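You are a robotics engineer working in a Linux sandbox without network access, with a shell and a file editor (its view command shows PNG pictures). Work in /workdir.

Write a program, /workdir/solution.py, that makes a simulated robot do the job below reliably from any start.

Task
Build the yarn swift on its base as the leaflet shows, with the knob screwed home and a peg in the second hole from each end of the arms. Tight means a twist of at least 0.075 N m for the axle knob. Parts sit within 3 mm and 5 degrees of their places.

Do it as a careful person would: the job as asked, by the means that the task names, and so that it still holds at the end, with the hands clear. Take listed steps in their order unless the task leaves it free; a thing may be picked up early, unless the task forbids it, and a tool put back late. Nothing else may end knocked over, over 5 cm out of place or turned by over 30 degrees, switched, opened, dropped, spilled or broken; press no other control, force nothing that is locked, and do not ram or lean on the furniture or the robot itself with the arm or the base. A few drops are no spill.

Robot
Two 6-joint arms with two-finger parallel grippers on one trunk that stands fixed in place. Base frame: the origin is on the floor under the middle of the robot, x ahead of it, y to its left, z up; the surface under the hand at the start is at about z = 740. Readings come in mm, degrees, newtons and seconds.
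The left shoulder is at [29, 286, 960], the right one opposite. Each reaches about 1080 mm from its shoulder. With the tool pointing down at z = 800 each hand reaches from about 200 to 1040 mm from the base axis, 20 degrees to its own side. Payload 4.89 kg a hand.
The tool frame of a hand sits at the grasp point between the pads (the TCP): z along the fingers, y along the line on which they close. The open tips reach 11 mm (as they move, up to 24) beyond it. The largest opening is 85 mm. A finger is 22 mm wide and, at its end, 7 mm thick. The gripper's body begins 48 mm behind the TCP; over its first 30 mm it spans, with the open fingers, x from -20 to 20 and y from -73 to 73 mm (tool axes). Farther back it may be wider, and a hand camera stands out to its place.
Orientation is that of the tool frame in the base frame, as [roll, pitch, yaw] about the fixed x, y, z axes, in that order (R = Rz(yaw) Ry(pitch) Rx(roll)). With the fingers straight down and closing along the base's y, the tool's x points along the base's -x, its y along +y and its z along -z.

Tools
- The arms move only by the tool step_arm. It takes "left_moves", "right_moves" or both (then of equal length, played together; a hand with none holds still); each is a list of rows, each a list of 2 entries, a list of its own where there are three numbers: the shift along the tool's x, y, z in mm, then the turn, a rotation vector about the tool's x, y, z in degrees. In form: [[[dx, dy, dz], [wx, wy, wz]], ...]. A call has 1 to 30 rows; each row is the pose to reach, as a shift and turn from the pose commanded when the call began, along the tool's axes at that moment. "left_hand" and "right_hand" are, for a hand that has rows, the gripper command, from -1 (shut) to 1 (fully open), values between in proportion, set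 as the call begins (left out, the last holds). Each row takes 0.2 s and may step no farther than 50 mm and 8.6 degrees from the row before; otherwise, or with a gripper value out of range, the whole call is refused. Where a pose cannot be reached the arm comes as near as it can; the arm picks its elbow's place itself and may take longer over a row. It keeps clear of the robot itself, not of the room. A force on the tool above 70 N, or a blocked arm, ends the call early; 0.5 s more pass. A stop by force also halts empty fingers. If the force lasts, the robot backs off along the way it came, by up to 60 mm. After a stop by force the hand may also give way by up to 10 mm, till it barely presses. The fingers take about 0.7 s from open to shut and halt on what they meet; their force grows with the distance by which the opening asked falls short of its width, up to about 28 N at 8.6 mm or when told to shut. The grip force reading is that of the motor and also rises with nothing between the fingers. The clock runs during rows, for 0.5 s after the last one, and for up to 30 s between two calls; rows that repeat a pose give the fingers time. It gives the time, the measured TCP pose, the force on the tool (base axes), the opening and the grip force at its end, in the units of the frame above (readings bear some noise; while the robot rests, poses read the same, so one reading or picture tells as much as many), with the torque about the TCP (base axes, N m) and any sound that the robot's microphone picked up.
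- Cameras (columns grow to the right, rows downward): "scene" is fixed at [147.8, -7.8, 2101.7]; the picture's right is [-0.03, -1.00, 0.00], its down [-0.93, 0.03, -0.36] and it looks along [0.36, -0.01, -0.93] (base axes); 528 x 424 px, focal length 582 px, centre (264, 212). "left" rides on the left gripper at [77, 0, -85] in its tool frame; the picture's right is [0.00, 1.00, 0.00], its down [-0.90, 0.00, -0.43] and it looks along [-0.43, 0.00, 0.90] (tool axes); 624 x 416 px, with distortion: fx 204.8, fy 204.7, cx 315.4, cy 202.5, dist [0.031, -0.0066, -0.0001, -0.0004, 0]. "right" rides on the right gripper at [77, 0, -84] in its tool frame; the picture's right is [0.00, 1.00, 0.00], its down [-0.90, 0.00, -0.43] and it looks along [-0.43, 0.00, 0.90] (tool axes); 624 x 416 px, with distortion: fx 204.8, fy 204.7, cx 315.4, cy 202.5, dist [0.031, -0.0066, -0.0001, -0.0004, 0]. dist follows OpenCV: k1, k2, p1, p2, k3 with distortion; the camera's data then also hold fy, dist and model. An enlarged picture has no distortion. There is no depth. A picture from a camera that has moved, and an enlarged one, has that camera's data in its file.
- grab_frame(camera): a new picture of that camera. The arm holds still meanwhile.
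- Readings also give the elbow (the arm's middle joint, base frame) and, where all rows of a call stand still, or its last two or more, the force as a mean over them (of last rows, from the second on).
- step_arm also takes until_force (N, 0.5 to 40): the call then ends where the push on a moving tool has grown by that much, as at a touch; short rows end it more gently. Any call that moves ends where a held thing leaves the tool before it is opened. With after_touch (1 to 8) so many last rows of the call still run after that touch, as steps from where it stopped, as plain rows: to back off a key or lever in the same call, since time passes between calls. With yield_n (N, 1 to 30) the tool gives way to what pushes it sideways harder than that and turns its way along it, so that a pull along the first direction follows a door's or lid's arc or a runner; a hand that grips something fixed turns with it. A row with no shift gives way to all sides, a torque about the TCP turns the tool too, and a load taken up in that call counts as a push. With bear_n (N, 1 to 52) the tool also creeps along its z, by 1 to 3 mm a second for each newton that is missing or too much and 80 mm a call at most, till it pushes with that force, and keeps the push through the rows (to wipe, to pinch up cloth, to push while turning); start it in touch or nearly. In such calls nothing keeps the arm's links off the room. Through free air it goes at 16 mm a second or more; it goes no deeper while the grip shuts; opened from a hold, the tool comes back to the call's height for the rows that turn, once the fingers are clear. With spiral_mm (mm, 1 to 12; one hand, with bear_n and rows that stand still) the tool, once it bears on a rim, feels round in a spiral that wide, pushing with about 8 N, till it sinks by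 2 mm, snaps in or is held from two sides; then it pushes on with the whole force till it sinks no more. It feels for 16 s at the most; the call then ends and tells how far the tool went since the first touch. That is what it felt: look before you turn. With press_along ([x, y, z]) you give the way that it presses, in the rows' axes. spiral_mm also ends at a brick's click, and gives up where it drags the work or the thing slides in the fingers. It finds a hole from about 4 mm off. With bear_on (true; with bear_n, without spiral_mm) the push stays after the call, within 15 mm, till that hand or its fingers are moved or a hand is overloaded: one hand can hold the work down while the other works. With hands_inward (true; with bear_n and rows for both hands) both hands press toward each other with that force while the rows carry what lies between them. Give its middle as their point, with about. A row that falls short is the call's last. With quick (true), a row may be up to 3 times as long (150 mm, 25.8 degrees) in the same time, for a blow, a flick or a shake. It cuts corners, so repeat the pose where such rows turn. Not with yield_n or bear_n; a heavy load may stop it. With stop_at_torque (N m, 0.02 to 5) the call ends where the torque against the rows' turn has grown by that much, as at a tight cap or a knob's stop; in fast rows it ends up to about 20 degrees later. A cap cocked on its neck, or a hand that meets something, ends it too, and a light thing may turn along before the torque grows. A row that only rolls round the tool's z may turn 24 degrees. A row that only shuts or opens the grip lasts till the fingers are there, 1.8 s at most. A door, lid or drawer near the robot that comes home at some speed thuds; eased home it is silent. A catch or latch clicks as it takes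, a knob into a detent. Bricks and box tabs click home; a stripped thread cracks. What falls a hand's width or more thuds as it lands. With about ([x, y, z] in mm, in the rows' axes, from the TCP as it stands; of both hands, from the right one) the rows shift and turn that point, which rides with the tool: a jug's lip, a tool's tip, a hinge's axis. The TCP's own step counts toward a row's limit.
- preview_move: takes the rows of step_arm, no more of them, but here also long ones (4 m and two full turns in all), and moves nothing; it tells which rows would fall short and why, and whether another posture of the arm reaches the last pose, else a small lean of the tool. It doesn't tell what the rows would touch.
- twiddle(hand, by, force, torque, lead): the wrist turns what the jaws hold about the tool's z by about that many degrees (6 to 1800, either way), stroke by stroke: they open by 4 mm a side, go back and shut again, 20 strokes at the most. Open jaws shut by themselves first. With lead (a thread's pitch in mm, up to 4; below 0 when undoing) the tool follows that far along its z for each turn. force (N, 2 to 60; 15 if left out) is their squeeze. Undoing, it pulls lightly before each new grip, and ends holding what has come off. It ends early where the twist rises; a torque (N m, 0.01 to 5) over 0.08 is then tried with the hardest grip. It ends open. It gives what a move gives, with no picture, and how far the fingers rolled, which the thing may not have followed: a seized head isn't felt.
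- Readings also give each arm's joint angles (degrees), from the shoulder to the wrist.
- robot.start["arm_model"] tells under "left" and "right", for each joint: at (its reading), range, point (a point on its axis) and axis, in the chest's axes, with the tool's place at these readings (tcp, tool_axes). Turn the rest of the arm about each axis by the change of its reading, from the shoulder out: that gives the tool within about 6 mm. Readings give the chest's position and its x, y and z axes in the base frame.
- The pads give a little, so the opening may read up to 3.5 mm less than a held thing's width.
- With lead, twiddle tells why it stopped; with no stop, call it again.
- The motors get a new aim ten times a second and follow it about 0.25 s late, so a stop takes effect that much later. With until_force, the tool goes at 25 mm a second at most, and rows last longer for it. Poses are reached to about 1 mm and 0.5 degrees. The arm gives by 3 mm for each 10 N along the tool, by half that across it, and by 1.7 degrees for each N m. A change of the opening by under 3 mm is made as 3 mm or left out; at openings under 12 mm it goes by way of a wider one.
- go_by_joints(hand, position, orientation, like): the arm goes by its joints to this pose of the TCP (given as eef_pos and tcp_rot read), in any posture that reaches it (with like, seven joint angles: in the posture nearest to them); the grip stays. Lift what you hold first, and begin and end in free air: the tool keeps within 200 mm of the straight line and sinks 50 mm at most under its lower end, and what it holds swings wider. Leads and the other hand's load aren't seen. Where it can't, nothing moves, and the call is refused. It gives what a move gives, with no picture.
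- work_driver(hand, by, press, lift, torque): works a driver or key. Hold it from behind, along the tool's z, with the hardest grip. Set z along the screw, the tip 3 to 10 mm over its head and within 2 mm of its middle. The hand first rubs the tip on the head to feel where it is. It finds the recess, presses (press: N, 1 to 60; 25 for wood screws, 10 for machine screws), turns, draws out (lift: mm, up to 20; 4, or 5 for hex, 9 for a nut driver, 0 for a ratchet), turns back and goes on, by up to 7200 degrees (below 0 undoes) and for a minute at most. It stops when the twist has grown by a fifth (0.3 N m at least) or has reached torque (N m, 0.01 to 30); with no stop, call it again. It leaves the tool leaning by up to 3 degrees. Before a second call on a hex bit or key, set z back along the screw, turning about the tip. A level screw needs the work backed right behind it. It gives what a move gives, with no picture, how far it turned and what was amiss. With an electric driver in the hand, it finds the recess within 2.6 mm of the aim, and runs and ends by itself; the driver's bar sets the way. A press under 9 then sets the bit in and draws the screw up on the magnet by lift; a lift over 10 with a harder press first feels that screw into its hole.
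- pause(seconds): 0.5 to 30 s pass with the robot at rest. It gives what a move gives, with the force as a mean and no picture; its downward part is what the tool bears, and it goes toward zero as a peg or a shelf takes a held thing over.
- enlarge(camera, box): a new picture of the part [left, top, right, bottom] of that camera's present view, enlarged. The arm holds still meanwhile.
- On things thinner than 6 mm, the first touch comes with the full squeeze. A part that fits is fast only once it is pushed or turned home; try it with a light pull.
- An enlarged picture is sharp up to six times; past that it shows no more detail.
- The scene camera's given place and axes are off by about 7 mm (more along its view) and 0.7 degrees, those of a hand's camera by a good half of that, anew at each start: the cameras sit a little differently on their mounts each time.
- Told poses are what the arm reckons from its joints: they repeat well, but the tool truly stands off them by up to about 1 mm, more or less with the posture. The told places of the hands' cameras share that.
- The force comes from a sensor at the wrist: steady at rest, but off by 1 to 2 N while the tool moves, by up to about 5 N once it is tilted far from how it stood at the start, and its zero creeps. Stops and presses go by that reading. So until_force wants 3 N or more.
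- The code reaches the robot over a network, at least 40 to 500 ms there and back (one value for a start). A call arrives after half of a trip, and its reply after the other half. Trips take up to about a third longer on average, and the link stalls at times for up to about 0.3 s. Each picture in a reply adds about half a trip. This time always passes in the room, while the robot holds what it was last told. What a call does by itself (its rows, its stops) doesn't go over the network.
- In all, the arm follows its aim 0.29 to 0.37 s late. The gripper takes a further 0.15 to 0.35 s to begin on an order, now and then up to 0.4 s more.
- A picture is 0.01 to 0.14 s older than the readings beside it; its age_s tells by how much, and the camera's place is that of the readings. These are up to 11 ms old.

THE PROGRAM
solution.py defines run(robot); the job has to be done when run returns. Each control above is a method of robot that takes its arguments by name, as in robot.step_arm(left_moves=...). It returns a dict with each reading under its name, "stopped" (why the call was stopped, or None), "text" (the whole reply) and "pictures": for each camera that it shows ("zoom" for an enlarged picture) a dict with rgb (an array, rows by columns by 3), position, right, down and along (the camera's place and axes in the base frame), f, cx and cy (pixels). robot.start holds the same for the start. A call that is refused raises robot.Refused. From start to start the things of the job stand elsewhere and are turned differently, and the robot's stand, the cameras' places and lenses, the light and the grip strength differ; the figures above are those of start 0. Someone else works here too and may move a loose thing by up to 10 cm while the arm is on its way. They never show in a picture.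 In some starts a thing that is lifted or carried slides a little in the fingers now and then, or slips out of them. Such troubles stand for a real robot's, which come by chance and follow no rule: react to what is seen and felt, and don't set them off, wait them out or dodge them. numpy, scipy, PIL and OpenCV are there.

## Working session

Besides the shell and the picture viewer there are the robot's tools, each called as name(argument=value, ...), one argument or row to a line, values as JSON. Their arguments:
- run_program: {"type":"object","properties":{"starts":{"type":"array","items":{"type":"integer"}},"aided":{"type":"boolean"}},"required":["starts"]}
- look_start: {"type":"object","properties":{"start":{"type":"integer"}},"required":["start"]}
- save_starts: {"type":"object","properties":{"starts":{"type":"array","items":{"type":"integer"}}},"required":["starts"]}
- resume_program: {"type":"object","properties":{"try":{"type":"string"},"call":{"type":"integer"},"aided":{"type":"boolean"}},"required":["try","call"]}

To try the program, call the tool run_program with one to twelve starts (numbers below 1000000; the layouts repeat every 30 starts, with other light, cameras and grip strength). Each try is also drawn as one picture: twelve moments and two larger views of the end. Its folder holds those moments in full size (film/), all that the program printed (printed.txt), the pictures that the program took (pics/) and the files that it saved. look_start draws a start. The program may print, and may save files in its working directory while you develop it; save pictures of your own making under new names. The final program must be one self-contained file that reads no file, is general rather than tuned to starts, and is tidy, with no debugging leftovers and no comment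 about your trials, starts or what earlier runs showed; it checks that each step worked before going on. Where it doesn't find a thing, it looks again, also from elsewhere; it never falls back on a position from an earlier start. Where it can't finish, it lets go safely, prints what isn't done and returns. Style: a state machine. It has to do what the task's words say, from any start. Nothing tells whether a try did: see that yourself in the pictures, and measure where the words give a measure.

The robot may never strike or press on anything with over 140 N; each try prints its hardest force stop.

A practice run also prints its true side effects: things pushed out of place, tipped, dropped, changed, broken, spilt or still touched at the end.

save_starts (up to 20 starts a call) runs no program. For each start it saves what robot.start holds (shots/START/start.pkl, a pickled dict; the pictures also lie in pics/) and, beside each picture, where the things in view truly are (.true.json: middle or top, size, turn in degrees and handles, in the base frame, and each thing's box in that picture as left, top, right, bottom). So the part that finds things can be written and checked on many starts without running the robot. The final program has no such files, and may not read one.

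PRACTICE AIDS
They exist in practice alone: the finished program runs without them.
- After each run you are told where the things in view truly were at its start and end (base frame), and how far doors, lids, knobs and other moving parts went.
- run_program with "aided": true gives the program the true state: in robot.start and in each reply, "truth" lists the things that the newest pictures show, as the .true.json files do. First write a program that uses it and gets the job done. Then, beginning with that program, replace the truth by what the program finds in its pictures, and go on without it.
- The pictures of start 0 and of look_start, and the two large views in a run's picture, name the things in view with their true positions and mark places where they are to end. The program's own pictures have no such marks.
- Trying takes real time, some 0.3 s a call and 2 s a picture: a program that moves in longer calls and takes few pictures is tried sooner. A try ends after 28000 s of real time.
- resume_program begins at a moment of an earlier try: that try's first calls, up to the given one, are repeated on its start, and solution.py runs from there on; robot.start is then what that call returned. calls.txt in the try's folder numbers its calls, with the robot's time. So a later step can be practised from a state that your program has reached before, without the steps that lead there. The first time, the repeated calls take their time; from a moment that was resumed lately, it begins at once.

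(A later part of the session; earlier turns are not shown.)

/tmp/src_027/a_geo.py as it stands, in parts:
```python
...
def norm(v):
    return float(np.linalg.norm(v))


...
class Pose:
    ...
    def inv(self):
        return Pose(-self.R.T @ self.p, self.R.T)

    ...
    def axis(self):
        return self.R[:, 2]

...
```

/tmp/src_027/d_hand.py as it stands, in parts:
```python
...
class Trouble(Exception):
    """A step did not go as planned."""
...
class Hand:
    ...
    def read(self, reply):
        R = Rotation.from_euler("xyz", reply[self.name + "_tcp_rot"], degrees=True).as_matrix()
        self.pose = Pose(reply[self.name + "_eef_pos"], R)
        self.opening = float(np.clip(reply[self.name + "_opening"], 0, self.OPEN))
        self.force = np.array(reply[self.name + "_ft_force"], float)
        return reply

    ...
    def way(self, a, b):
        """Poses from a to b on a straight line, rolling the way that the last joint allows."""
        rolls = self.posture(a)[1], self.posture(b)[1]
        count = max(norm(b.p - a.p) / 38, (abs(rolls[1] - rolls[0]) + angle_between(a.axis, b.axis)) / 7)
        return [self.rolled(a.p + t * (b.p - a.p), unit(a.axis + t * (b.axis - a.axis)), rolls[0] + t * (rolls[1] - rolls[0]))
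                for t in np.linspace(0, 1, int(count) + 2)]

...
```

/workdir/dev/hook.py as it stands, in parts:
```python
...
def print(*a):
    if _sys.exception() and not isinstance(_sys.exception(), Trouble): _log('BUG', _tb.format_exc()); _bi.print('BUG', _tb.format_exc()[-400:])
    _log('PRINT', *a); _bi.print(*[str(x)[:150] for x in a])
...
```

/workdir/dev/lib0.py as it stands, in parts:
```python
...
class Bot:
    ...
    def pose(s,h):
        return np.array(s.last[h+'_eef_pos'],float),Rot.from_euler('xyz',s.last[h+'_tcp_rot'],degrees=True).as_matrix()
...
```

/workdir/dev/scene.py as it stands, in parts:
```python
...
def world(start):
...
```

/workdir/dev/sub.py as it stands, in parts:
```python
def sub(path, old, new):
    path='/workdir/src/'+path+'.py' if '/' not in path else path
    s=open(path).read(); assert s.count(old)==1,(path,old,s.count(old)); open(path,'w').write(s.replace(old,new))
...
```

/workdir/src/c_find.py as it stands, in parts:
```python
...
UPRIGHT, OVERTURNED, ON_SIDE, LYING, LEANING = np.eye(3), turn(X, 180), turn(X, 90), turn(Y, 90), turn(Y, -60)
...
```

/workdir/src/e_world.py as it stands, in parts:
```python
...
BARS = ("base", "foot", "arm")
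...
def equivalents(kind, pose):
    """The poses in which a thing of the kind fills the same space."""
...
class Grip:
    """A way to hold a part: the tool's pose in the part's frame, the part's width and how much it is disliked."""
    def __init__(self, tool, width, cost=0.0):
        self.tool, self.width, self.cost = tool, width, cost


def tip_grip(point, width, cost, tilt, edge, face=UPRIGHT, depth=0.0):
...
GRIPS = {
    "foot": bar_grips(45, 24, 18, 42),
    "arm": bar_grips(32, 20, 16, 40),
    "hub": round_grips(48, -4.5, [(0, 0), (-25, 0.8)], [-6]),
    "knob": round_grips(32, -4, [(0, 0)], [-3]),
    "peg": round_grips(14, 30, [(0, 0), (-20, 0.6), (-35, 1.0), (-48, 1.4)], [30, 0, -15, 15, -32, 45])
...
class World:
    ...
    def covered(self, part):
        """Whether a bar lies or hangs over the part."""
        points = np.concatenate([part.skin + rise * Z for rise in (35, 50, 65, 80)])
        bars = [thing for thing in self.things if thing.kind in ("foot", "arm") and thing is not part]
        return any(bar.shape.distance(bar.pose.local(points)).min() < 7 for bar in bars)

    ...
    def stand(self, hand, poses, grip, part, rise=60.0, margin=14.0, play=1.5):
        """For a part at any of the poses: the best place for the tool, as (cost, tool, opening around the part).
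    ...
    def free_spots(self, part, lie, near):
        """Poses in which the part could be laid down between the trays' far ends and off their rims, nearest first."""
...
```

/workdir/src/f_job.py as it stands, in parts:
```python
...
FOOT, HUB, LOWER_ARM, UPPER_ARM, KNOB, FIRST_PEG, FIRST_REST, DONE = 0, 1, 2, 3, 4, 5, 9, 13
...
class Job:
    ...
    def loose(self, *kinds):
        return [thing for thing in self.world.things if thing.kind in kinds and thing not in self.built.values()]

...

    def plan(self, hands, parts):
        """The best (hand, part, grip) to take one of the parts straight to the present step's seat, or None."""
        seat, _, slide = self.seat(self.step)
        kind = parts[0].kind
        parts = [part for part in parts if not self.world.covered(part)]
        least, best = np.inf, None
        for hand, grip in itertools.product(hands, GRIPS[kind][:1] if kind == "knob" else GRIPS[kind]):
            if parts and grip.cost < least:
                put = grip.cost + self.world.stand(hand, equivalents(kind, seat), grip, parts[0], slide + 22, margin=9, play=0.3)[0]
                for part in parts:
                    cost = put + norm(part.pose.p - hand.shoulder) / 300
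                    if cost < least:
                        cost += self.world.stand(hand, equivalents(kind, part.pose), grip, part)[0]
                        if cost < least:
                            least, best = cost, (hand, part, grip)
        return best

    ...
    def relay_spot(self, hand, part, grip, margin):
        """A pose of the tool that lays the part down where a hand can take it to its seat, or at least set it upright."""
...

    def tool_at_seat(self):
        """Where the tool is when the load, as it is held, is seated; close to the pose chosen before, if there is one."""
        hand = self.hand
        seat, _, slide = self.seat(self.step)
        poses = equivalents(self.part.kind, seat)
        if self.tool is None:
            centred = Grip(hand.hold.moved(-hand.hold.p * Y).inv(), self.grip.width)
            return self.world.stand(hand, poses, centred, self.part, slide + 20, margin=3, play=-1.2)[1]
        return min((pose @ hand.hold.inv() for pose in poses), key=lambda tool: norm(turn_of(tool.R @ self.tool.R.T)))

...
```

```bash
cd /workdir; tail -n +331 src/f_job.py
```

```text
        The height of the base, which views tell badly, is felt."""
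        hand, middle = self.hand, base.pose(20 * Z)
        end = min((-80 * X + 12 * Z, 80 * X + 12 * Z), key=lambda point: norm(base.pose(point) - hand.shoulder))
        stations = ((middle, 270, (-80, -50), (0, 18, 36)), (middle, 400, (0,), (0, 18)), (middle, 270, (80, 50), (0, 18, 36)),
                    (middle, 270, (0,), (30, 42)), (base.pose(end), 165, (0,), (0, 18)))
        views = self.look([pose for point, distance, rolls, leans in stations
                           for pose in self.view_from(point, distance, (0,), rolls, leans)], base.skin)
        for reach in (14, 7):
            hand.mount.p, hand.mount.R = np.zeros(3), np.eye(3)
            fit = fit_pose(views, base.shape, base.pose, [12, 12, 3, 0.3, 0.3, 5], reach, calibrate=True)
            if fit.score > 0.52 and len(views) > 2:
                break
        else:
            return False
        base.pose = fit.pose
        self.touch(hand, hand.rolled(base.pose(end) + finger_reach(0) * Z, -Z, 0))
        self.world.table = hand.pose.p[2] - finger_reach(0) - 24
        hand.move([hand.aim.moved(30 * Z)], 10)
        felt = Pose(base.pose.p * FLAT + (self.world.table + 12) * Z, base.pose.R)
        base.pose = fit_pose(views, base.shape, felt, [12, 12, 0.01, 0.3, 0.3, 5], 7, calibrate=True).pose
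        hand.cast = colour_cast(views, "base", base.pose)
        return True

    def measure_swift(self):
        """Measures the swift anew from above: the base may have been moved, and the arms turned. Tells whether it is seen."""
        views = self.look_around(self.base.pose.p)
        return self.find_again(self.base, views, 0, 90 if self.built else 180) and all(
            self.find_again(self.built[step], views, 59, 90 if UPPER_ARM in self.built else 180)
            for step in (UPPER_ARM, LOWER_ARM) if step in self.built)

    def remeasure(self):
        if not self.measure_swift():
            raise Trouble("the swift is not seen as it was built")
        if self.hand.load:
            return self.align
        return self.review if self.step == DONE else self.choose

    def search(self):
        """Looks for a missing part, first where it was last known to be, then all over the table."""
        kind = self.world.missing()[0]
        last = (self.part or self.base).pose.p
        if self.rotor:
            self.measure_swift()
        places = [self.base.pose.p + [x, y, 0] for x in (30, -150) for y in (0, -280, 280, -540, 540)]
        for place in [last, *sorted(places, key=lambda place: norm(place - last))]:
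            self.use(self.nearest_hand(place))
            for thing in self.world.suspects(self.look_around(place), kind)[:4]:
                if self.borne_out(thing, place):
                    self.world.things.append(thing)
                    return self.choose
        return self.take_stock if self.rounds[self.step, "take_stock"] < 2 else self.give_up

    def borne_out(self, thing, place):
        """Whether what the wide views from over a place suggest also shows in enlarged views, and then from close by."""
        def shows_in(views):
            return self.refit(thing, views, guesses=tipped(thing), least=CLEARLY_SEEN) and self.world.allows(thing)

        try:
            return shows_in(self.look_around(place, thing.pose(1.3 * thing.shape.skin))) and shows_in(self.look_at(thing))
        except NoWay:
            return False

    # ------------------------------------------------------------ states: fetching a part

    def choose(self):
        """Picks the part and the hand for the next step."""
        if self.step == DONE:
            return self.remeasure
        self.trust_seats()
        if self.world.missing():
            return self.search
        if self.step >= FIRST_PEG and not self.holes:
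            self.holes = sorted(((self.built[n], x) for n in (LOWER_ARM, UPPER_ARM) for x in (-PEG_HOLE, PEG_HOLE)),
                                key=lambda hole: -norm(hole[0].pose(hole[1] * X) - self.hands[1].shoulder))
        parts = self.loose(STEPS[self.step][1])
        plan = self.plan(self.hands, parts)
        for part in parts:
            if plan is None and not part.inspected:
                plan = (self.nearest_hand(part.pose.p), part, None)
        for part in parts:
            plan = plan or self.plan_relay(self.hands, part)
        if plan is None:
            return self.free_part(parts)
        hand, self.part, self.grip = plan
        self.use(hand)
        return self.inspect

    def free_part(self, parts):
        """The state that makes room round one of the parts: it turns the arms off it, or pushes it or a neighbour away."""
        swivels = (25, -25, 45, -45) if self.rotor else ()
        for self.part, self.swivel in itertools.product(parts, swivels):
            with self.arms_turned():
                if self.plan(self.hands, [self.part]) or self.plan_relay(self.hands, self.part):
                    return self.turn_arms
        neighbours = [other for other in self.neighbours(parts[0]) if other not in parts and other.pose.p[2] < self.world.table + 35]
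        for self.part, self.swivel in itertools.product(parts + neighbours, (0, *swivels)):
            hands = sorted(self.hands, key=lambda hand: norm(self.part.pose.p - hand.shoulder))
            with self.arms_turned():
                self.shove = self.world.push(hands, self.part, self.loose(*GRIPS))
            if self.shove:
                return self.turn_arms if self.swivel else self.push
        raise Trouble("no hand gets at the part")

    def push(self):
        """Pushes out a part that the fingers cannot get round. It and the parts that it meets are then looked for."""
        hand, tool, shift, after = self.shove
        self.use(hand)
        self.travel(tool.moved(45 * Z), 0)
        hand.set_opening(0)
        if not hand.follow([tool, tool], 5, until_force=5):
            hand.follow([tool.moved(shift)], 3, until_force=12)
        hand.move([hand.aim.moved(45 * Z)], 10)
        self.forget([self.part, *self.neighbours(after)])
        return self.search

    def inspect(self):
        """Measures the part from close by and settles on the grip."""
        part = self.part
        views = self.look_at(part)
        if not self.refit(part, views, guesses=tipped(part)):
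            self.forget([part])
            return self.search
        part.inspected = True
        if part.kind == "knob" and norm((part.pose.p - self.base.pose.p)[:2]) < 4:
            return self.reach_knob
        plan = self.plan([self.hand], [part])
        self.relay = plan is None and self.plan(self.hands, self.loose(part.kind)) is None
        if self.relay:
            plan = self.plan_relay([self.hand], part)
        if plan is None:
            return self.choose
        self.grip = plan[2]
        return self.grasp

    def enclose(self, tool, opening):
        """Brings the open fingers round the part, after a last look. Tells whether it was still there."""
        hand, part, before = self.hand, self.part, self.part.pose
        self.travel(tool.moved(-45 * tool.axis), opening)
        if not self.refit(part, [hand.photo(part.skin)], [3, 3, 0.3, 0.3, 0.3, 2], 3.0) or norm(part.pose.p - before.p) > 2.5:
            return False
        tool = tool.moved((part.pose(before.local(tool.p)) - tool.p) * FLAT)
        if hand.follow([tool.moved(-35 * tool.axis), tool, tool], 5, until_force=7):
            raise Trouble("the fingers met something on the way down")
        return True

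    def grasp(self):
        """Takes the part and lifts it."""
        hand, part, grip = self.hand, self.part, self.grip
        _, tool, opening = self.world.stand(hand, equivalents(part.kind, part.pose), grip, part)
        if not self.enclose(tool, opening):
            return self.inspect
        hand.take(part, grip.width)
        on_guide = norm((part.pose.p - self.seat(self.step)[0].p)[:2]) < 5
        hand.move([hand.aim.moved((self.seat(self.step)[2] + 15 if on_guide else 50) * Z)], 10)
        self.measure_hold()
        if self.wrong_face(part, grip.tool):
            return self.hand_over
        return self.set_down if self.relay else self.align

    def hand_over(self):
        """Passes a bar to the other hand, which takes it by the next face round: a quarter turn toward its right side up."""
        giver, taker, part = self.hand, self.other_hand, self.part
        held, top = giver.hold.inv(), -1 if self.step == UPPER_ARM else 1
        place = self.base.pose.p - 90 * X + 190 * Z
        options = []
        for grip, end in itertools.product(GRIPS[part.kind], (UPRIGHT, turn(Z, 180))):
            tool = Pose(R=end) @ grip.tool
            if abs(tool.axis[0]) < 0.1 and abs(tool.axis @ held.axis) < 0.3 and abs(tool.p[0] - held.p[0]) > 78:
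                lie = swing((tool.axis + held.axis) * [0, 1, 1], -Z)
                for pose in (Pose(place, turn(Z, yaw) @ lie) for yaw in range(0, 360, 15)):
                    stances = ((giver, pose @ held), (taker, pose @ tool))
                    if all(hand.reaches(stance, 25) and stance.axis[1] * hand.side < -0.45 for hand, stance in stances):
                        strain = sum((hand.posture(stance)[1] / 160) ** 2 for hand, stance in stances)
                        options.append((9 * top * tool.axis[2] + grip.cost + strain, pose, Grip(tool, grip.width)))
        if not options:
            raise Trouble("the hands cannot meet")
        _, pose, grip = min(options, key=lambda option: option[0])
        self.travel(pose @ held)
        self.measure_hold()
        part.pose, self.helper = giver.pose @ giver.hold, taker
        tool = part.pose @ grip.tool
        self.travel(tool.moved(-70 * tool.axis), grip.width + 26, taker)
        if taker.follow([tool, tool], 6, until_force=8):
            raise Trouble("the other hand does not get round the part")
        taker.take(part, grip.width)
        self.hand, self.helper, self.grip = taker, giver, grip
        self.dismiss_helper()
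        self.measure_hold()
        return self.hand_over if self.wrong_face(part, grip.tool) else self.align

    def set_down(self):
        """Lays the load on a free spot, to take it again."""
        hand, part = self.hand, self.part
        tool = self.relay_spot(hand, part, Grip(hand.hold.inv(), self.grip.width), 4)
        if tool is None:
            spot = next(self.world.free_spots(part, levelled(hand.pose @ hand.hold).R, hand.pose.p), None)
            if spot is None:
                raise NoWay("there is no room to lay the part down")
            tool = spot @ hand.hold.inv()
        self.travel(tool.moved(25 * Z))
        self.lower_load()
        return self.choose

    def lower_load(self):
        """Lowers the load until it touches something, and lets go of it."""
        hand, part = self.hand, self.part
        drop = (hand.pose @ hand.hold)(part.shape.skin)[:, 2].min() - self.world.table
        hand.follow([hand.aim.moved(-(drop + 8) * Z)], 4, until_force=4)
        part.pose, part.inspected = hand.pose @ hand.hold, False
        hand.let_go()

    # ------------------------------------------------------------ states: setting a part in

    def side_view(self, over, side, points):
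        """A pose a little to one side of the given one from which the points are not hidden by the loaded hand."""
        hand, right = self.hand, unit(over.R[:, 1] * FLAT)
        shifts = [side * far * right + back * np.cross(right, -Z) for far in (20, 45, 70) for back in (0, 35, -30, 60)]
        poses = [over.moved(shift) for shift in shifts if hand.reaches(over.moved(shift), 3)]
        poses.sort(key=lambda pose: norm(pose.p - over.p - side * 45 * right) / 200 - hand.sees(pose, points))
        return next((pose for pose in poses if self.world.room(hand, pose) > 8), over)

    def align(self):
        """Measures the guide from both sides of the load, then holds the load just over it."""
        hand = self.hand
        self.trust_seats()
        self.tool = None
        self.tool = self.tool_at_seat()
        if self.tool is None:
            return self.set_down
        seat, guide, slide = self.seat(self.step)
        over = self.tool.moved((slide + 20) * Z)
        cover = guide.skin[np.linalg.norm(guide.skin - seat.p, axis=1) < (170 if guide is self.base else 105)]
        sides = [self.side_view(over, side, cover) for side in (-1, 1)]
        views = self.look(sorted(sides, key=lambda pose: norm(pose.p - hand.aim.p)), cover)
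        guides = [guide] + [self.built[LOWER_ARM]] if self.step == UPPER_ARM else [guide]
        if not all(self.refit_built(thing, views) for thing in guides):
            return self.remeasure
        self.travel(self.tool_at_seat().moved((slide + 15) * Z))
        self.measure_hold()
        self.tool = self.tool_at_seat()
        seat = self.seat(self.step)[0]
        hand.settle_at(self.tool.moved((slide + 4) * seat.axis * np.sign(seat.axis[2])))
        return self.insert

    def insert(self):
        """Lowers the part by touch. Where it catches, it is rubbed to and fro under a light load."""
        hand = self.hand
        seat, _, slide = self.seat(self.step)
        up = seat.axis * np.sign(seat.axis[2])
        wanted = KNOB_TRAVEL if self.step == KNOB else 0.0
        line = hand.aim.moved(-(hand.pose.p[2] - self.tool.p[2]) * up)
        rubs, lowest = 0, np.inf
        while True:
            hand.follow([line.moved((wanted - 6) * up)], 4, until_force=5)
            if hand.opening < self.grip.width - 5:
                raise Trouble("the part has left the fingers")
            short = hand.pose.p[2] - self.tool.p[2] - wanted
            rubs, lowest = 1 if short < lowest - 2 else rubs + 1, min(short, lowest)
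            if short < (1.5 if rubs == 1 else 3):
                return self.screw if self.step == KNOB else self.release
            if rubs > 3:
                raise Trouble(f"the part catches {short:.0f} mm over its seat")
            centre, stroke = line.moved((short + wanted) * up), 0.5 + 1.3 * rubs
            strokes = [centre.moved(side * stroke * heading(a + 45 * rubs)) for a in (45, 135) for side in (1, -1, 0)]
            hand.follow(strokes, stroke / 2.7, bear_n=4, press_along=(-up @ hand.aim.R).tolist())

    def reach_knob(self):
        """Brings the fingers round a knob that is already on the axle."""
        self.grip = GRIPS["knob"][0]
        _, tool, opening = self.world.stand(self.hand, equivalents("knob", levelled(self.part.pose)), self.grip, self.part, 45, 3, 0.3)
        if tool is None:
            self.use(self.nearest_hand(self.part.pose.p))
            return self.inspect
        return self.screw if self.enclose(tool, opening) else self.inspect

    def hold_down(self):
        """The other hand presses on an end of the cross, leaning away from the knob, so that the swift stays as it stands."""
        helper = self.other_hand
        ends = [(bar, bar.pose([x, 0, 12])) for bar in (self.base, self.built[FOOT]) for x in (-108, 108)]
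        for bar, end in sorted(ends, key=lambda option: norm(option[1] - helper.home.p) - norm(option[1] - self.hand.home.p))[:2]:
            tool = self.world.fingertips(helper, bar, end, [bearing(bar.pose.p - end) + yaw for yaw in (0, -15, 15)], -35)
            if tool:
                self.helper = helper
                self.touch(helper, tool)
                helper.follow([helper.aim] * 5, bear_n=HOLD_DOWN, bear_on=True, press_along=(-Z @ helper.aim.R).tolist())
                return

    def screw(self):
        """Turns the knob until it is tight. One that has not gone home before is first backed off."""
        hand = self.hand
        self.hold_down()
        hand.load, self.part.pose = None, self.seat(KNOB)[0]
        for by in [-360] * (self.rounds[KNOB, "check"] > 0) + [1080] * 5:
            reply = hand.read(self.robot.twiddle(hand=hand.name, by=by, force=15, torque=KNOB_TWIST, lead=KNOB_PITCH * np.sign(by)))
            hand.aim = hand.pose
            if by > 0 and "torque" in (reply["stopped"] or ""):
                self.dismiss_helper()
                return self.release
        raise Trouble("the knob does not get tight")

    def release(self):
        self.part.pose = self.seat(self.step)[0]
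        self.hand.let_go()
        return self.check

    def seated(self, step, part, views):
        """Whether the views show the part in the place of the step."""
        if not self.refit(part, views):
            return False
        seat = self.seat(step)[0]
        off, lean = part.pose.p - seat.p, angle_between(part.pose.axis, seat.axis)
        if part.kind in ("hub", "rest"):
            lean = min(lean, 180 - lean)
        skew = abs(wrap(part.pose.yaw - seat.yaw, 180)) if part.kind in BARS else 0
        return norm(off[:2]) < 6 and abs(off[2]) < 2.5 and lean < 4 and skew < 10

    def check(self):
        """Looks whether the part sits where it belongs."""
        step = self.step
        if not self.seated(step, self.part, self.look_at(self.part)):
            raise Trouble("the part is not seen in its place")
        self.built[step] = self.part
        return self.remeasure if step == KNOB else self.choose

    # ------------------------------------------------------------ states: the end, and setbacks

    def review(self):
        """Turns the arms as the leaflet shows them if they have drifted, goes over the small parts and leaves the swift."""
        self.swivel = wrap(self.base.pose.yaw + ARM_ANGLE - self.built[LOWER_ARM].pose.yaw, 180)
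        if abs(self.swivel) > 1.2 and self.rounds[DONE, "turn_arms"] < 3:
            return self.turn_arms
        views = self.look_around(self.base.pose.p)
        for step in range(KNOB, DONE):
            part = self.built[step]
            if not self.seated(step, part, views) and not self.seated(step, part, self.look_at(part)):
                self.part = self.built.pop(step)
                raise Trouble("the part is no longer in its place")
        self.travel(self.hand.home)
        print("The yarn swift is built.")
        return None

    def turn_arms(self):
        """Takes an arm between the knob and a peg and leads it round the axle by the swivel angle."""
        arc = [self.about_axle(angle) for angle in np.linspace(0, self.swivel, 3 + int(abs(self.swivel) / 3))]
        options = [(*self.world.stand(hand, [pose], grip, arm), hand, grip, arm)
                   for hand in self.hands for arm in self.rotor if arm.kind == "arm"
                   for pose in equivalents("arm", arm.pose) for grip in GRIPS["arm"]]
        options.sort(key=lambda option: option[0] - abs(option[4].tool.p[0]) / 30 + (option[3] is not self.hand))
        for _, tool, opening, hand, self.grip, self.part in options:
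            if tool and hand.reaches(arc[-1] @ tool.moved(45 * Z), 5):
                self.use(hand)
                if self.enclose(tool, opening):
                    hand.shut(self.grip.width)
                    hand.follow([shift @ hand.aim for shift in [*arc, arc[-1]]], 4, until_force=8)
                    hand.let_go()
                    self.swivel_model(self.swivel)
                return self.remeasure
        raise Trouble("no hand can turn the arms")

    def swivel_model(self, angle):
        for part in self.rotor:
            part.pose = self.about_axle(angle) @ part.pose

    @contextlib.contextmanager
    def arms_turned(self):
        """Supposes for a while that the arms have been turned by the swivel angle."""
        self.swivel_model(self.swivel)
        yield
        self.swivel_model(-self.swivel)

    def recover(self):
        """Gets the hand clear and goes back to where the trouble can be seen."""
        hand, part = self.hand, self.part
        hand.read(self.robot.pause(seconds=1.5))
        hand.aim = hand.pose
        self.dismiss_helper()
        if hand.load and hand.opening > self.grip.width - 5:
            seat, _, slide = self.seat(self.step)
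            depth = seat.p[2] + slide + 15 - (hand.pose @ hand.hold).p[2]
            if depth > 0:
                hand.move([hand.aim.moved(depth * Z)], 6)
            again = self.hand_over if self.wrong_face(part, hand.hold.inv()) else self.align
            return again if self.rounds[self.step, "recover"] % 3 else self.set_down
        lost = hand.load
        if lost:
            lost.pose = hand.pose @ hand.hold
        if hand.pose.p[2] < self.world.table + 200:
            hand.let_go()
        hand.load = None
        if not self.surveyed:
            return self.survey
        if lost and norm((lost.pose.p - self.seat(self.step)[0].p)[:2]) < 8 and lost.kind != "knob":
            lost.pose = self.seat(self.step)[0]
            return self.check
        if lost:
            self.forget([lost])
            return self.search
        if part:
            part.inspected = False
        return self.remeasure

    def give_up(self):
        """Lays down what is held and takes the hand away."""
        print("Not done: " + (", ".join(STEPS[step][0] for step in range(DONE) if step not in self.built) or "the last look"))
        self.dismiss_helper()
        if self.hand.load:
            try:
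                self.set_down()
            except NoWay:
                self.lower_load()
        self.travel(self.hand.home, Hand.OPEN)
        return None


def run(robot):
    Job(robot).run()
```

```bash
cd /workdir; ls -lt /tmp/mock | head -20; cat dev/x_drop.py; cat /tmp/x.py; cat dev/build.sh; sed -n 1,200p dev/mock.py
```

```text
total 980
drwxr-xr-x 2 agent agent   4096 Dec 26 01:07 13_3
-rw-r--r-- 1 agent agent  46686 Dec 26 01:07 log_13_3.txt
-rw-r--r-- 1 agent agent 385602 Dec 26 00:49 shots.pkl
-rw-r--r-- 1 agent agent  30916 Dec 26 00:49 log_4_4.txt
-rw-r--r-- 1 agent agent  24673 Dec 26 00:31 log_3_19.txt
-rw-r--r-- 1 agent agent  24657 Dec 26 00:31 log_9_15.txt
-rw-r--r-- 1 agent agent  23816 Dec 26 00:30 log_12_17.txt
-rw-r--r-- 1 agent agent  24906 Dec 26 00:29 log_6_14.txt
-rw-r--r-- 1 agent agent  23743 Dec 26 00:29 log_2_13.txt
-rw-r--r-- 1 agent agent  24946 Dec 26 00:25 log_2_18.txt
-rw-r--r-- 1 agent agent  23684 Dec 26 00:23 log_12_16.txt
-rw-r--r-- 1 agent agent  23810 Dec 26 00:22 log_5_12.txt
-rw-r--r-- 1 agent agent  23951 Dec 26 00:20 log_3_11.txt
-rw-r--r-- 1 agent agent  24640 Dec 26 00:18 log_15_2.txt
-rw-r--r-- 1 agent agent  24627 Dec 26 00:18 log_13_1.txt
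-rw-r--r-- 1 agent agent  23822 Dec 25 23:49 log_3_1.txt
-rw-r--r-- 1 agent agent  23765 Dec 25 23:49 log_7_2.txt
-rw-r--r-- 1 agent agent  37918 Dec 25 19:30 log_5_2.txt
-rw-r--r-- 1 agent agent  23798 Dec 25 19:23 log_0_1.txt
# dev only: lets the load go in the first carry of chosen steps
_rng = np.random.default_rng(); _DROPPED = collections.Counter(); _LEFT = {}
_mv = Hand.move
def _move(s, poses, step=40.0, opening=None):
    j = _ST['job']
    if j.step >= _END: raise KeyboardInterrupt
    if s.load and _DROPPED[j.step] < _STEPS.get(j.step, 0) and _ST['state'] == 'align':
        left = _LEFT.setdefault(j.step, _rng.choice([_rng.uniform(0, 90), _rng.uniform(30, 420)])); last = s.aim; path = []
        for p in poses:
            n = int(norm(p.p - last.p) / 40) + 1
            path += [Pose(last.p + (p.p - last.p) * k / n, turn(turn_of(p.R @ last.R.T), k / n) @ last.R) for k in range(1, n + 1)]; last = p
        d = np.cumsum([norm(b.p - a.p) for a, b in zip([s.aim] + path, path)])
        if d[-1] > left or _LEFT.get((j.step, 'n'), 0) >= 1:
            k = max(min(int(np.searchsorted(d, left)), len(path) - 1) - 2, 0); _DROPPED[j.step] += 1; _LEFT.clear()
            if k: s.follow(path[:k])
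            s.follow(path[k:k + 4], opening=s.opening + 12); s.set_opening(0)
            _log('  DROP', j.step_name, s.pose.p); raise Trouble('dropped')
        _LEFT[j.step] -= d[-1]; _LEFT[j.step, 'n'] = 1
    return _mv(s, poses, step, opening)
Hand.move = _move
def _custom(job):
    try: job.run()
    except KeyboardInterrupt: print('END OF TEST')
_pr = print
def print(*a):
    if 'dropped' in str(a[0]) or 'no grip' in str(a[0]): _log('PRINT', *a)
    else: _pr(*a)
_STEPS,_END={k:int(5<=k<9 or _rng.random()<0.4) for k in range(13)},99
#!/bin/sh
cd /workdir
if [ "$1" = final ]; then cat src/*.py > solution.py; else cat src/*.py dev/hook.py $1 > solution.py; fi
python -c "import ast;ast.parse(open('solution.py').read())" && wc -l solution.py
"""Offline logic test of solution.py (dev build): ideal arm, ideal vision, random landings of dropped parts."""
import sys,pickle,glob,json,os,time,signal
def _alarm(*a):
    import traceback; traceback.print_stack(limit=9); raise KeyboardInterrupt
signal.signal(signal.SIGALRM,_alarm); signal.alarm(int(os.environ.get("LIMIT",500)))
D='/tmp/mock/%s'%'_'.join(sys.argv[1:3]); os.makedirs(D,exist_ok=True); SRC=open('/workdir/solution.py').read(); os.chdir(D)
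exec(compile(SRC,'solution.py','exec'))
cv2.setNumThreads(1)
start=int(sys.argv[1]); seed=int(sys.argv[2]) if len(sys.argv)>2 else 0; rng=np.random.default_rng(seed); _rng=np.random.default_rng(seed)
S=pickle.load(open('/workdir/shots/%d/start.pkl'%start,'rb'))
T={}
for f in glob.glob('/workdir/shots/%d/pics/*.true.json'%start):
    d=json.load(open(f))
    for t in (d if isinstance(d,list) else d['things']):
        if t['name'] in _N: T[t['name'],tuple(t['centre'])]=t
EXTRA={13:[('swift base',(802,100,786),-90),('arm board',(805,433,746),-85),('fittings board',(768,-221,754),-86)],15:[('swift base',(802,100,786),-90),('fittings board',(782,-220,754),-90)]}
for n,c,y in EXTRA.get(start,[]):
    if not any(k[0]==n for k in T): T[n,c]=dict(yaw=y)
TRUE=[]
for (n,c),t in T.items():
    k=_N[n]; p=np.array(c,float); yaw=t['yaw']
    if k=='base': p[2]=752
    if 'tray' in k: p[2]=748; yaw+=90
    TRUE.append(Thing(k,Pose(p,turn(Z,yaw))))
arms=sorted([t for t in TRUE if t.kind=='arm'],key=lambda t:t.pose.p[1]); arms[1].pose=arms[1].pose@Pose(R=OVERTURNED)
assert len(TRUE)==16,sorted(T)
for t in TRUE:
    if t.kind=='knob' : t.pose=Pose(t.pose.p*FLAT+758*Z)
TRUE.append(Thing('leaflet',Pose([t for t in TRUE if t.kind=='base'][0].pose.p*FLAT+[215,-40,740],turn(Z,rng.uniform(-10,5))@LEANING)))
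def nearest(shape,guess,reach):
    c=[t for t in TRUE if t.shape is shape or (shape is ARM_MIDDLE and t.kind=='arm')]
    t=min(c,key=lambda t:norm(t.pose.p-guess.p)-3*abs(t.pose.R[:,0]@guess.R[:,0]))
    pose=min(equivalents(t.kind,t.pose) if 'tray' not in t.kind and t.kind!='leaflet' else [t.pose],key=lambda p:norm(turn_of(p.R@guess.R.T)))
    if t.kind not in BARS and 'tray' not in t.kind and t.kind!='leaflet': pose=Pose(pose.p,swing(guess.axis,pose.axis)@guess.R)
    return pose if norm(pose.p-guess.p)<2.5*reach+2 and norm(turn_of(pose.R@guess.R.T))<25 else None
def _fp(views,shape,guess,spread,reach=4.0,others=(),frame=None,calibrate=False):
    p=nearest(shape,guess,reach); return Fit(p,0.75,200) if p else Fit(guess,0.1,200)
def guesses(view,kind,lies,floor,count): return [t.pose for t in TRUE if t.kind==kind and norm((t.pose.p-view.camera.p)[:2])<450]
def standing_pegs(*a): return []
def colour_match(*a): return 0.9
def colour_cast(*a): return np.zeros(2)
def land(t):
    """A random resting pose near where it was let go."""
    w=World(); w.things=[x for x in TRUE if x is not t]
    lies={'peg':[LYING],'rest':[UPRIGHT],'hub':[UPRIGHT]*3+[LYING],'knob':[UPRIGHT,OVERTURNED,turn(Y,50)]}.get(t.kind) or [levelled(t.pose).R]*3+[t.pose.R@ON_SIDE,t.pose.R@OVERTURNED]*int(os.environ.get('FLIP',0))
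    for n in range(500):
        R=turn(Z,rng.uniform(0,360) if t.kind not in BARS else rng.normal(0,15+n))@lies[rng.integers(len(lies))]
        p=t.pose.p*FLAT+rng.normal(0,30+n/2,3)*FLAT
        for floor in (740,748):
            pose=Pose(p+(floor+0.3-(t.shape.skin@R.T)[:,2].min())*Z,R); pts=pose(t.shape.skin)
            if min(x.shape.distance(x.pose.local(pts)).min() for x in w.things)>0 and pts[:,0].max()<BASE.pose.p[0]+215: t.pose=pose; _log('  LANDS',t.kind,_ps(pose)); return
BASE=[t for t in TRUE if t.kind=='base'][0]
class Fake:
    Refused=type('Refused',(Exception,),{}); start=S
    def __init__(s):
        s.pose={};s.op={};s.held={};s.eye={};s.clock=0
        for h in('left','right'):
            s.pose[h]=Pose(S[h+'_eef_pos'],Rotation.from_euler('xyz',S[h+'_tcp_rot'],degrees=True).as_matrix()); s.op[h]=85; s.held[h]=None; s.eye[h]=s.pose[h].inv()@camera_pose(S['pictures'][h])
    def reply(s,stopped=None,**k):
        r=dict(stopped=stopped,text='',clock=s.clock,**k)
        for h in s.pose: r.update({h+'_eef_pos':s.pose[h].p.round(2).tolist(),h+'_tcp_rot':Rotation.from_matrix(s.pose[h].R).as_euler('xyz',degrees=True),h+'_opening':s.op[h],h+'_ft_force':[0,0,0],h+'_wrist_torque':[0,0,0]})
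        return r
    def grip(s,h,op):
        j=_ST['job']
        if s.held[h] and op>s.op[h]+2:
            t=s.held[h][0]; s.held[h]=None
            if not any(x and x[0] is t for x in s.held.values()):
                if _ST['state']=='align': land(t)
                elif _ST['state']=='set_down':
                    if t.kind in BARS: t.pose=levelled(t.pose)
        if not s.held[h] and op<5 and _ST['state'] not in('survey','push','screw'):
            tip=s.pose[h](15*Z); t=min((t for t in TRUE if 'tray' not in t.kind),key=lambda t:t.shape.distance(t.pose.local([tip]))[0]+20*(t.kind!=j.part.kind))
            if t.shape.distance(t.pose.local([tip]))[0]<12 and _ST['state']!='align':
                ext=s.pose[h].local(t.skin); s.held[h]=(t,s.pose[h].inv()@t.pose); s.op[h]=float(np.ptp(ext[np.abs(ext[:,0])<12][:,1])); return
        if not s.held[h]: s.op[h]=op
    def step_arm(s,**k):
        j=_ST['job']; stopped=None
        for h in s.pose:
            if h+'_moves' not in k: continue
            rows=k[h+'_moves']; assert 1<=len(rows)<=30; p0=last=s.pose[h]; H=[x for x in j.hands if x.name==h][0]
            if h+'_hand' in k: s.grip(h,(k[h+'_hand']+1)/2*85)
            for d,w in rows:
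                p=p0@Pose(d,turn(np.array(w),1)); assert norm(p.p-last.p)<=50 and norm(turn_of(p.R@last.R.T))<=8.6; last=p; s.clock+=0.2
                if H.posture(p)[0]<0 or abs(H.posture(p)[1])>178: _log('  UNREACHABLE',_ST['state'],np.array(H.posture(p)))
                t=s.held[h] and s.held[h][0]
                if t and 'until_force' in k and _ST['state'] in('insert','set_down'):
                    q=p@s.held[h][1]
                    floor=q.p[2]-j.seat(j.step)[0].p[2]-9*(t.kind=='knob') if _ST['state']=='insert' else q(t.shape.skin)[:,2].min()-(748 if any(x.shape.distance(x.pose.local([q.p*FLAT+744*Z]))[0]<0 for x in TRUE if 'tray' in x.kind) else 740)
                    if floor<0: p=p.moved(-floor*Z); stopped='the force on the tool changed'
                if not t and s.op[h]<5 and 'until_force' in k and _ST['state'] in('survey','screw'):
                    pts=p(gripper_shape(0).skin); d=min(x.shape.distance(x.pose.local(pts)).min() for x in TRUE)
                    if k['until_force']==15: s.dragged.pose=s.dragged.pose.moved((p.p-s.pose[h].p)*FLAT*(0.5 if s.dragged.kind=='peg' else 1))
                    elif d<0: p=p.moved(-d*Z); stopped='force'; s.dragged=min(TRUE,key=lambda x:x.shape.distance(x.pose.local(pts)).min())
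                if k.get('until_force')==12:
                    x=min((x for x in TRUE if x.kind==j.part.kind),key=lambda x:norm(x.pose.p-j.shove[3].pose.p)); x.pose=j.shove[3].pose
                s.pose[h]=p
                if t:
                    old=t.pose; t.pose=p@s.held[h][1]
                    if _ST['state']=='turn_arms':
                        for x in TRUE:
                            if x is not t and x.kind in('arm','peg','rest') and x.pose.p[2]>800 and norm((x.pose.p-BASE.pose.p)[:2])<135: x.pose=t.pose@old.inv()@x.pose
                pts=p(gripper_shape(round(s.op[h])).skin)
                if t and _ST['state'] not in('insert','grasp','turn_arms','release','recover'): pts=np.concatenate([pts,t.skin])
                for x in TRUE:
                    if x is not t and norm(x.pose.p-p.p)<420 and not(_ST['state']=='push' and x.kind==j.part.kind):
                        d=x.shape.distance(x.pose.local(pts)).min()
                        if d<-2.1 or x.shape.distance(x.pose.local(H.wrist(p))).min()<57: _log('  COLLISION',_ST['state'],x.kind,'%.0f'%d)
                if stopped: break
        s.clock+=0.5; return s.reply(stopped)
    def pause(s,seconds): s.clock+=seconds; return s.reply()
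    def twiddle(s,hand,**k):
        t=[t for t in TRUE if t.kind=='knob'][0]; t.pose=Pose(BASE.pose.p+78*Z); s.held[hand]=None; s.op[hand]=48
        for x in TRUE:
            if x.kind=='arm': x.pose=Pose(BASE.pose.p,turn(Z,4))@Pose(-BASE.pose.p)@x.pose
        return s.reply('torque')
    def grab_frame(s,camera,box=None):
        c=s.pose[camera]@s.eye[camera]; pic=dict(rgb=np.zeros((16,24,3),np.uint8),position=c.p,right=c.R[:,0],down=c.R[:,1],along=c.R[:,2],f=8,cx=12,cy=8)
        return s.reply(pictures={camera:pic,'zoom':pic})
    enlarge=grab_frame
if os.environ.get('PUT'): exec(os.environ['PUT'])
if os.environ.get('STEPS'): _STEPS,_END=eval(os.environ['STEPS']),99
t0=time.time(); run(Fake()); os.replace('log.txt','../log_%d_%d.txt'%(start,seed))
L='\n'.join(_LOG); print(start,seed,'cpu %.0f'%(time.time()-t0),'collisions',L.count('COLLISION'),'unreachable',L.count('UNREACHABLE'),'set_down',L.count(' set_down '),'turn',L.count(' turn_arms '),'hand_over',L.count(' hand_over '),'push',L.count(' push '))
```

```bash
cd /workdir; cp -r src /tmp/src_028; cat dev/sub.py; cat > /tmp/e1.py <<'EOF'
exec(open('dev/sub.py').read())
s=open('src/f_job.py').read()
a=s.index('    def plan(self, hands, parts):'); b=s.index('    def tool_at_seat(self):')
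new='''    def ways_in(self, hands, part):
        """The ways to set a part in the present step's seat, as (cost, hand, grip), best first."""
        seat, _, slide = self.seat(self.step)
        poses, grips = equivalents(part.kind, seat), GRIPS[part.kind][:1] if part.kind == "knob" else GRIPS[part.kind]
        ways = [(grip.cost + self.world.stand(hand, poses, grip, part, slide + 22, margin=9, play=0.3)[0], hand, grip)
                for hand in hands for grip in grips]
        return sorted((way for way in ways if way[0] < np.inf), key=lambda way: way[0])

    def plan(self, hands, parts):
        """The best (hand, part, grip) to take one of the parts straight to the present step's seat, or None."""
        parts = [part for part in parts if not self.world.covered(part)]
        least, best = np.inf, None
        for (cost, hand, grip), part in itertools.product(self.ways_in(hands, parts[0]) if parts else (), parts):
            cost += norm(part.pose.p - hand.shoulder) / 300
            if cost < least:
                cost += self.world.stand(hand, equivalents(part.kind, part.pose), grip, part)[0]
                if cost < least:
                    least, best = cost, (hand, part, grip)
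        return best

    def wrong_face(self, part, tool):
        """Whether a bar is held by another face than the one that ends on top; tool is in the bar's frame."""
        return part.kind in BARS and tool.axis[2] * (-1 if self.step == UPPER_ARM else 1) > -0.5

    def plan_relay(self, hands, part):
        """A (hand, part, grip) to take a part to the other hand, or to a spot from which it is easier to go on, or None."""
        if self.world.covered(part):
            return None
        options = [(grip.cost + self.world.stand(hand, equivalents(part.kind, part.pose), grip, part)[0], hand, grip)
                   for hand in hands for grip in GRIPS[part.kind]]
        options.sort(key=lambda option: option[0])
        for (cost, hand, grip), spots in zip(options, itertools.tee(self.relay_spots(part), 8)):
            if cost < np.inf and (self.wrong_face(part, grip.tool) or self.tool_at_spot(hand, part, grip, spots, 14)):
                return hand, part, grip
        return None

    def relay_spots(self, part):
        """Free spots from which a hand can take the part to its seat; then those from which one can set it upright."""
        kind, near = part.kind, (self.seat(self.step)[0].p + part.pose.p) / 2
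        ready = LYING if kind == "peg" else OVERTURNED if self.step == UPPER_ARM else UPRIGHT
        lies = [(ready, [way[1:] for way in self.ways_in(self.hands, part)])]
        if kind not in (*BARS, "peg"):
            lies.append((LYING, [(hand, grip) for hand in self.hands for grip in GRIPS[kind] if grip.from_top]))
        for lie, ways in lies:
            spots = (spot for spot in self.world.free_spots(part, lie, near) if norm(spot.p - part.pose.p) > 20)
            for spot in itertools.islice(spots, 80 if ways else 0):
                if any(self.world.stand(hand, equivalents(kind, spot), grip, part, margin=18, play=2.2)[1] for hand, grip in ways):
                    yield spot

    def tool_at_spot(self, hand, part, grip, spots, margin):
        """A pose of the tool that lays the part down on one of the spots, or None. Held from its top, only a peg is laid flat."""
        tools = (self.world.stand(hand, equivalents(part.kind, spot), grip, part, 120, margin, margin / 9)[1] for spot in spots
                 if abs(spot.axis[2]) > 0.5 or part.kind == "peg" or not grip.from_top)
        return next(filter(None, tools), None)

'''
open('src/f_job.py','w').write(s[:a]+new+s[b:])
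sub('f_job','tool = self.relay_spot(hand, part, Grip(hand.hold.inv(), self.grip.width), 4)','tool = self.tool_at_spot(hand, part, Grip(hand.hold.inv(), self.grip.width), self.relay_spots(part), 4)')
sub('e_world','''        self.tool, self.width, self.cost = tool, width, cost
''','''        self.tool, self.width, self.cost = tool, width, cost
        self.from_top = tool.axis[2] < -0.5
''')
sub('f_job','''        raise Trouble("no hand gets at the part")
''','''        return self.rethink

    def rethink(self):
        """No hand gets at a part. Everything is measured anew a few times before the job is given up."""
        print(f"{self.step_name}: no hand gets at the part")
        for part in self.loose(*GRIPS):
            part.inspected = False
        return self.remeasure if self.rounds[self.step, "rethink"] < 4 else self.give_up
''')
EOF
python /tmp/e1.py; grep -n "relay_spot\|can_right" src/*.py dev/*.py; cat dev/hook.py
```

```text
def sub(path, old, new):
    path='/workdir/src/'+path+'.py' if '/' not in path else path
    s=open(path).read(); assert s.count(old)==1,(path,old,s.count(old)); open(path,'w').write(s.replace(old,new))
def between(path, a, b, new):
    path='/workdir/src/'+path+'.py' if '/' not in path else path
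    s=open(path).read(); assert s.count(a)==1,(a,s.count(a)); i=s.index(a); j=s.index(b,i+1) if b else len(s); open(path,'w').write(s[:i]+new+s[j:])
src/f_job.py:257:        for (cost, hand, grip), spots in zip(options, itertools.tee(self.relay_spots(part), 8)):
src/f_job.py:262:    def relay_spots(self, part):
src/f_job.py:531:        tool = self.tool_at_spot(hand, part, Grip(hand.hold.inv(), self.grip.width), self.relay_spots(part), 4)


# ======================= dev hook (not part of the final program)
import sys as _sys, pickle as _pk, time as _tm, traceback as _tb, builtins as _bi
np.set_printoptions(precision=2, suppress=True, linewidth=200)
_VERB = False; _LOG = []; _SHOTS = []; _ST = dict(calls=0, truth={}, state='', clock=0, job=None)
_N = {'cross foot':'foot','swift hub':'hub','swift arm':'arm','skein peg':'peg','yarn rest':'rest','axle knob':'knob','swift base':'base','arm board':'arm tray','fittings board':'fittings tray'}
def _log(*a): _LOG.append('[%d %.0fs] ' % (_ST['calls'], _ST['clock']) + ' '.join(str(x) for x in a))
def _ps(p): return '%s y%.1f ax%s%s' % (p.p, p.yaw, np.round(np.degrees(p.axis[:2]), 1), 'v' if p.axis[2] < 0 else '')
def _tr(kind, p):
    c = [t for t in _ST['truth'].get(kind, [])]
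    if not c: return ''
    t = min(c, key=lambda t: norm(np.array(t['centre']) - p))
    return 'T%s y%s t%s' % (np.round(p - np.array(t['centre']) + (34 * Z if kind == 'base' else 0), 1), t['yaw'], t['tilt'])
class _Robot:
    def __init__(s, r):
        s.r = r; s.start = dict(r.start); s.Refused = r.Refused
        if not {'left', 'right'} <= set(s.start.get('pictures', {})):
            s.start.update(r.pause(seconds=0.5)); s.start['pictures'] = {h: r.grab_frame(camera=h)['pictures'][h] for h in ('left', 'right')}
        s.start.setdefault('arm_model', {'left': {'point': [[60, 420, 0]]}, 'right': {'point': [[60, -420, 0]]}})
    def __getattr__(s, name):
        f = getattr(s.r, name)
        def g(**kw):
            _ST['calls'] += 1
            try: r = f(**kw)
            except Exception as e:
                _log('REFUSED', name, e); raise
            _ST['clock'] = r.get('clock', _ST['clock'])
            if r.get('truth'):
                d = {}
                for t in r['truth']: d.setdefault(_N.get(t['name']), []).append(t)
                _ST['truth'].update(d)
            h = kw.get('hand') or kw.get('camera') or ('left' if 'left_moves' in kw else 'right' if 'right_moves' in kw else _ST['job'].hand.name)
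            extra = [l for l in r['text'].split('\n') if l and not l.startswith(('left', 'right', 'chest', 'clock', 'stopped', 'picture', 'hardest'))] if name not in ('enlarge', 'grab_frame') else []
            if r['stopped'] or extra or any(k in kw for k in ('until_force', 'bear_n')):
                _log('  .', name, {k: v for k, v in kw.items() if 'moves' not in k}, r[h + '_eef_pos'], 'F', r[h + '_ft_force'], 'T', r[h + '_wrist_torque'], 'op', r[h + '_opening'], (r['stopped'] or '')[:60], extra or '')
            if name in ('enlarge', 'grab_frame'):
                H = [x for x in _ST['job'].hands if x.name == h][0]
                pic = dict(r['pictures']['zoom' if name == 'enlarge' else h])
                pic['jpg'] = cv2.imencode('.jpg', pic.pop('rgb'), [1, 97, cv2.IMWRITE_JPEG_SAMPLING_FACTOR, cv2.IMWRITE_JPEG_SAMPLING_FACTOR_444])[1]
                tp = camera_pose(pic) @ H.eye.inv()
                if _VERB: _log('    pic creep', tp.p - H.pose.p, 'vs aim', tp.p - H.aim.p, turn_of(tp.R @ H.aim.R.T))
                pic.update(pose=(tp.p, tp.R), opening=H.opening, hand=h, tag='%s/%s' % (_ST['job'].step_name, _ST['state']), truth=r.get('truth'),
                           mount=(H.mount.p, H.mount.R), cast=H.cast, world=[(t.kind, t.pose.p, t.pose.R) for t in _ST['job'].world.things], hold=H.load and (H.load.kind, H.hold.p, H.hold.R))
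                _SHOTS.append(pic)
            return r
        return g
def _wrap(cls, name, after=None, state=False):
    if not hasattr(cls, name): return
    f = getattr(cls, name)
    def g(s, *a, **k):
        if state: _ST['state'] = name; _log('==', s.step_name, name, s.hand.name, 'pic', len(_SHOTS))
        old = after and after(s, a, None, None)
        r = f(s, *a, **k)
        if after: after(s, a, r, old or True)
        return r
    g.__name__ = name
    setattr(cls, name, g)
_FITS = []
_fp = fit_pose
def fit_pose(*a, **k):
    f = _fp(*a, **k); _FITS.append(f); return f
def _refit(s, a, r, old):
    if old is None: _FITS.clear(); return a[0].pose
    f = ([f for f in _FITS if f.pose is a[0].pose] or [max(_FITS, key=lambda f: f.score)])[0]
    _log('  refit', a[0].kind, r, 's%.2f n%d' % (f.score, f.points), [round(x.score, 2) for x in _FITS] if len(_FITS) > 1 else '', _ps(f.pose), 'd', f.pose.p - old.p, _tr(a[0].kind, f.pose.p))
def _hold(s, a, r, old):
    if old is None: _FITS.clear(); return s.hand.hold
    h = s.hand; f = max(_FITS[1:] or _FITS, key=lambda f: f.score); w = h.pose.inv() @ f.pose
    _log('  hold s%.2f/%.2f' % (_FITS[0].score, f.score), h.hold.p, 'd', h.hold.p - old.p, turn_of(h.hold.R @ old.R.T), 'alt', w.p - old.p, turn_of(w.R @ old.R.T), _tr(h.load.kind, (h.pose @ h.hold).p))
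def _cal(s, a, r, old):
    if old is None: _FITS.clear(); return
    _log('  calibrate', r, [round(f.score, 2) for f in _FITS], _ps(a[0].pose), s.hand.mount.p, turn_of(s.hand.mount.R), 'cast', s.hand.cast)
def _plan(s, a, r, old):
    if old is not None and r and _ST['state'] == 'inspect': _log('  plan', r[0].name, r[1].kind, _ps(r[1].pose), 'grip', GRIPS[r[1].kind].index(r[2]))
def _stock(s, a, r, old):
    if old is None: return [list(s.things)]
    _log('  stock', '; '.join('%s %s' % (t.kind, _ps(t.pose)) for t in s.things if t not in old[0]))
def _susp(s, a, r, old):
    if old is not None: _log('  suspects', a[1], '; '.join(_ps(t.pose) for t in r[:4]), 'TRUTH', [(t['centre'], t['yaw'], t['tilt']) for t in _ST['truth'].get(a[1], [])])
_wrap(World, 'suspects', _susp)
def _leaf(s, a, r, old):
    if old is not None: _log('  leaflet', [_ps(t.pose) for t in s.of_kind('leaflet')])
_wrap(World, 'find_leaflet', _leaf)
def _settle(s, a, r, old):
    if old is None: return [_ST['calls']]
    _log('  settle x%d' % (_ST['calls'] - old[0]), 'goal', a[0].p, 'miss', s.pose.p - a[0].p, turn_of(s.pose.R @ a[0].R.T), 'slack/roll', np.array(s.posture(s.pose)))
_wrap(Job, 'refit', _refit); _wrap(Job, 'measure_hold', _hold); _wrap(Job, 'calibrate', _cal); _wrap(Job, 'plan', _plan); _wrap(Job, 'plan_relay', _plan); _wrap(World, 'take_stock', _stock); _wrap(Hand, 'settle_at', _settle)
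for _n in 'survey choose inspect search grasp align insert screw release check recover finish give_up set_down turn_arms review hand_over push take_stock remeasure reach_knob'.split(): _wrap(Job, _n, state=True)
def print(*a):
    if _sys.exception() and not isinstance(_sys.exception(), Trouble): _log('BUG', _tb.format_exc()); _bi.print('BUG', _tb.format_exc()[-400:])
    _log('PRINT', *a); _bi.print(*[str(x)[:150] for x in a])
def run(robot):
    t = _tm.time(); job = _ST['job'] = Job(_Robot(robot))
    try:
        if '_custom' in globals(): _custom(job)
        else: job.run()
    except Exception: _log(_tb.format_exc()); _bi.print(_tb.format_exc()[-600:])
    finally:
        _log('real %.0f s cpu %.0f s pics %d' % (_tm.time() - t, _tm.process_time(), len(_SHOTS)))
        open('log.txt', 'w').write('\n'.join(_LOG) + '\n'); _pk.dump(_SHOTS, open('shots.pkl', 'wb'))
```

```bash
cd /workdir; sed -i "s/take_stock remeasure reach_knob'/take_stock remeasure reach_knob rethink'/" dev/hook.py; dev/build.sh; (python dev/mock.py 13 1 > /tmp/m1.txt 2>&1 & python dev/mock.py 15 2 > /tmp/m2.txt 2>&1; wait); cat /tmp/m1.txt /tmp/m2.txt; cat /tmp/shift.sh; (/tmp/shift.sh 13 5 50 0 > /tmp/m1.txt 2>&1 & python dev/mock.py 3 6 > /tmp/m2.txt 2>&1; wait); cat /tmp/m1.txt /tmp/m2.txt
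```

```text
1947 solution.py
The yarn swift is built.
13 1 cpu 92 collisions 0 unreachable 0 set_down 1 turn 1 hand_over 0 push 0
The yarn swift is built.
15 2 cpu 105 collisions 0 unreachable 0 set_down 1 turn 1 hand_over 0 push 0
#!/bin/bash
# layout seed bx by
PUT="d=np.array([$3,$4,0])-BASE.pose.p*FLAT
for t in TRUE: t.pose=t.pose.moved(d)" python dev/mock.py $1 $2 2>&1 | tail -n 4 | cut -c1-200 | sed "s/^/[$1 $3 $4] /"
[13 50 0] cross foot: the base is not found
[13 50 0] cross foot: the base is not found
[13 50 0] Not done: cross foot, hub, lower arm, upper arm, knob, peg 1, peg 2, peg 3, peg 4, yarn rest 1, yarn rest 2, yarn rest 3, yarn rest 4
[13 50 0] 13 5 cpu 1 collisions 0 unreachable 0 set_down 0 turn 0 hand_over 0 push 0
The yarn swift is built.
3 6 cpu 87 collisions 0 unreachable 0 set_down 0 turn 1 hand_over 0 push 0
```

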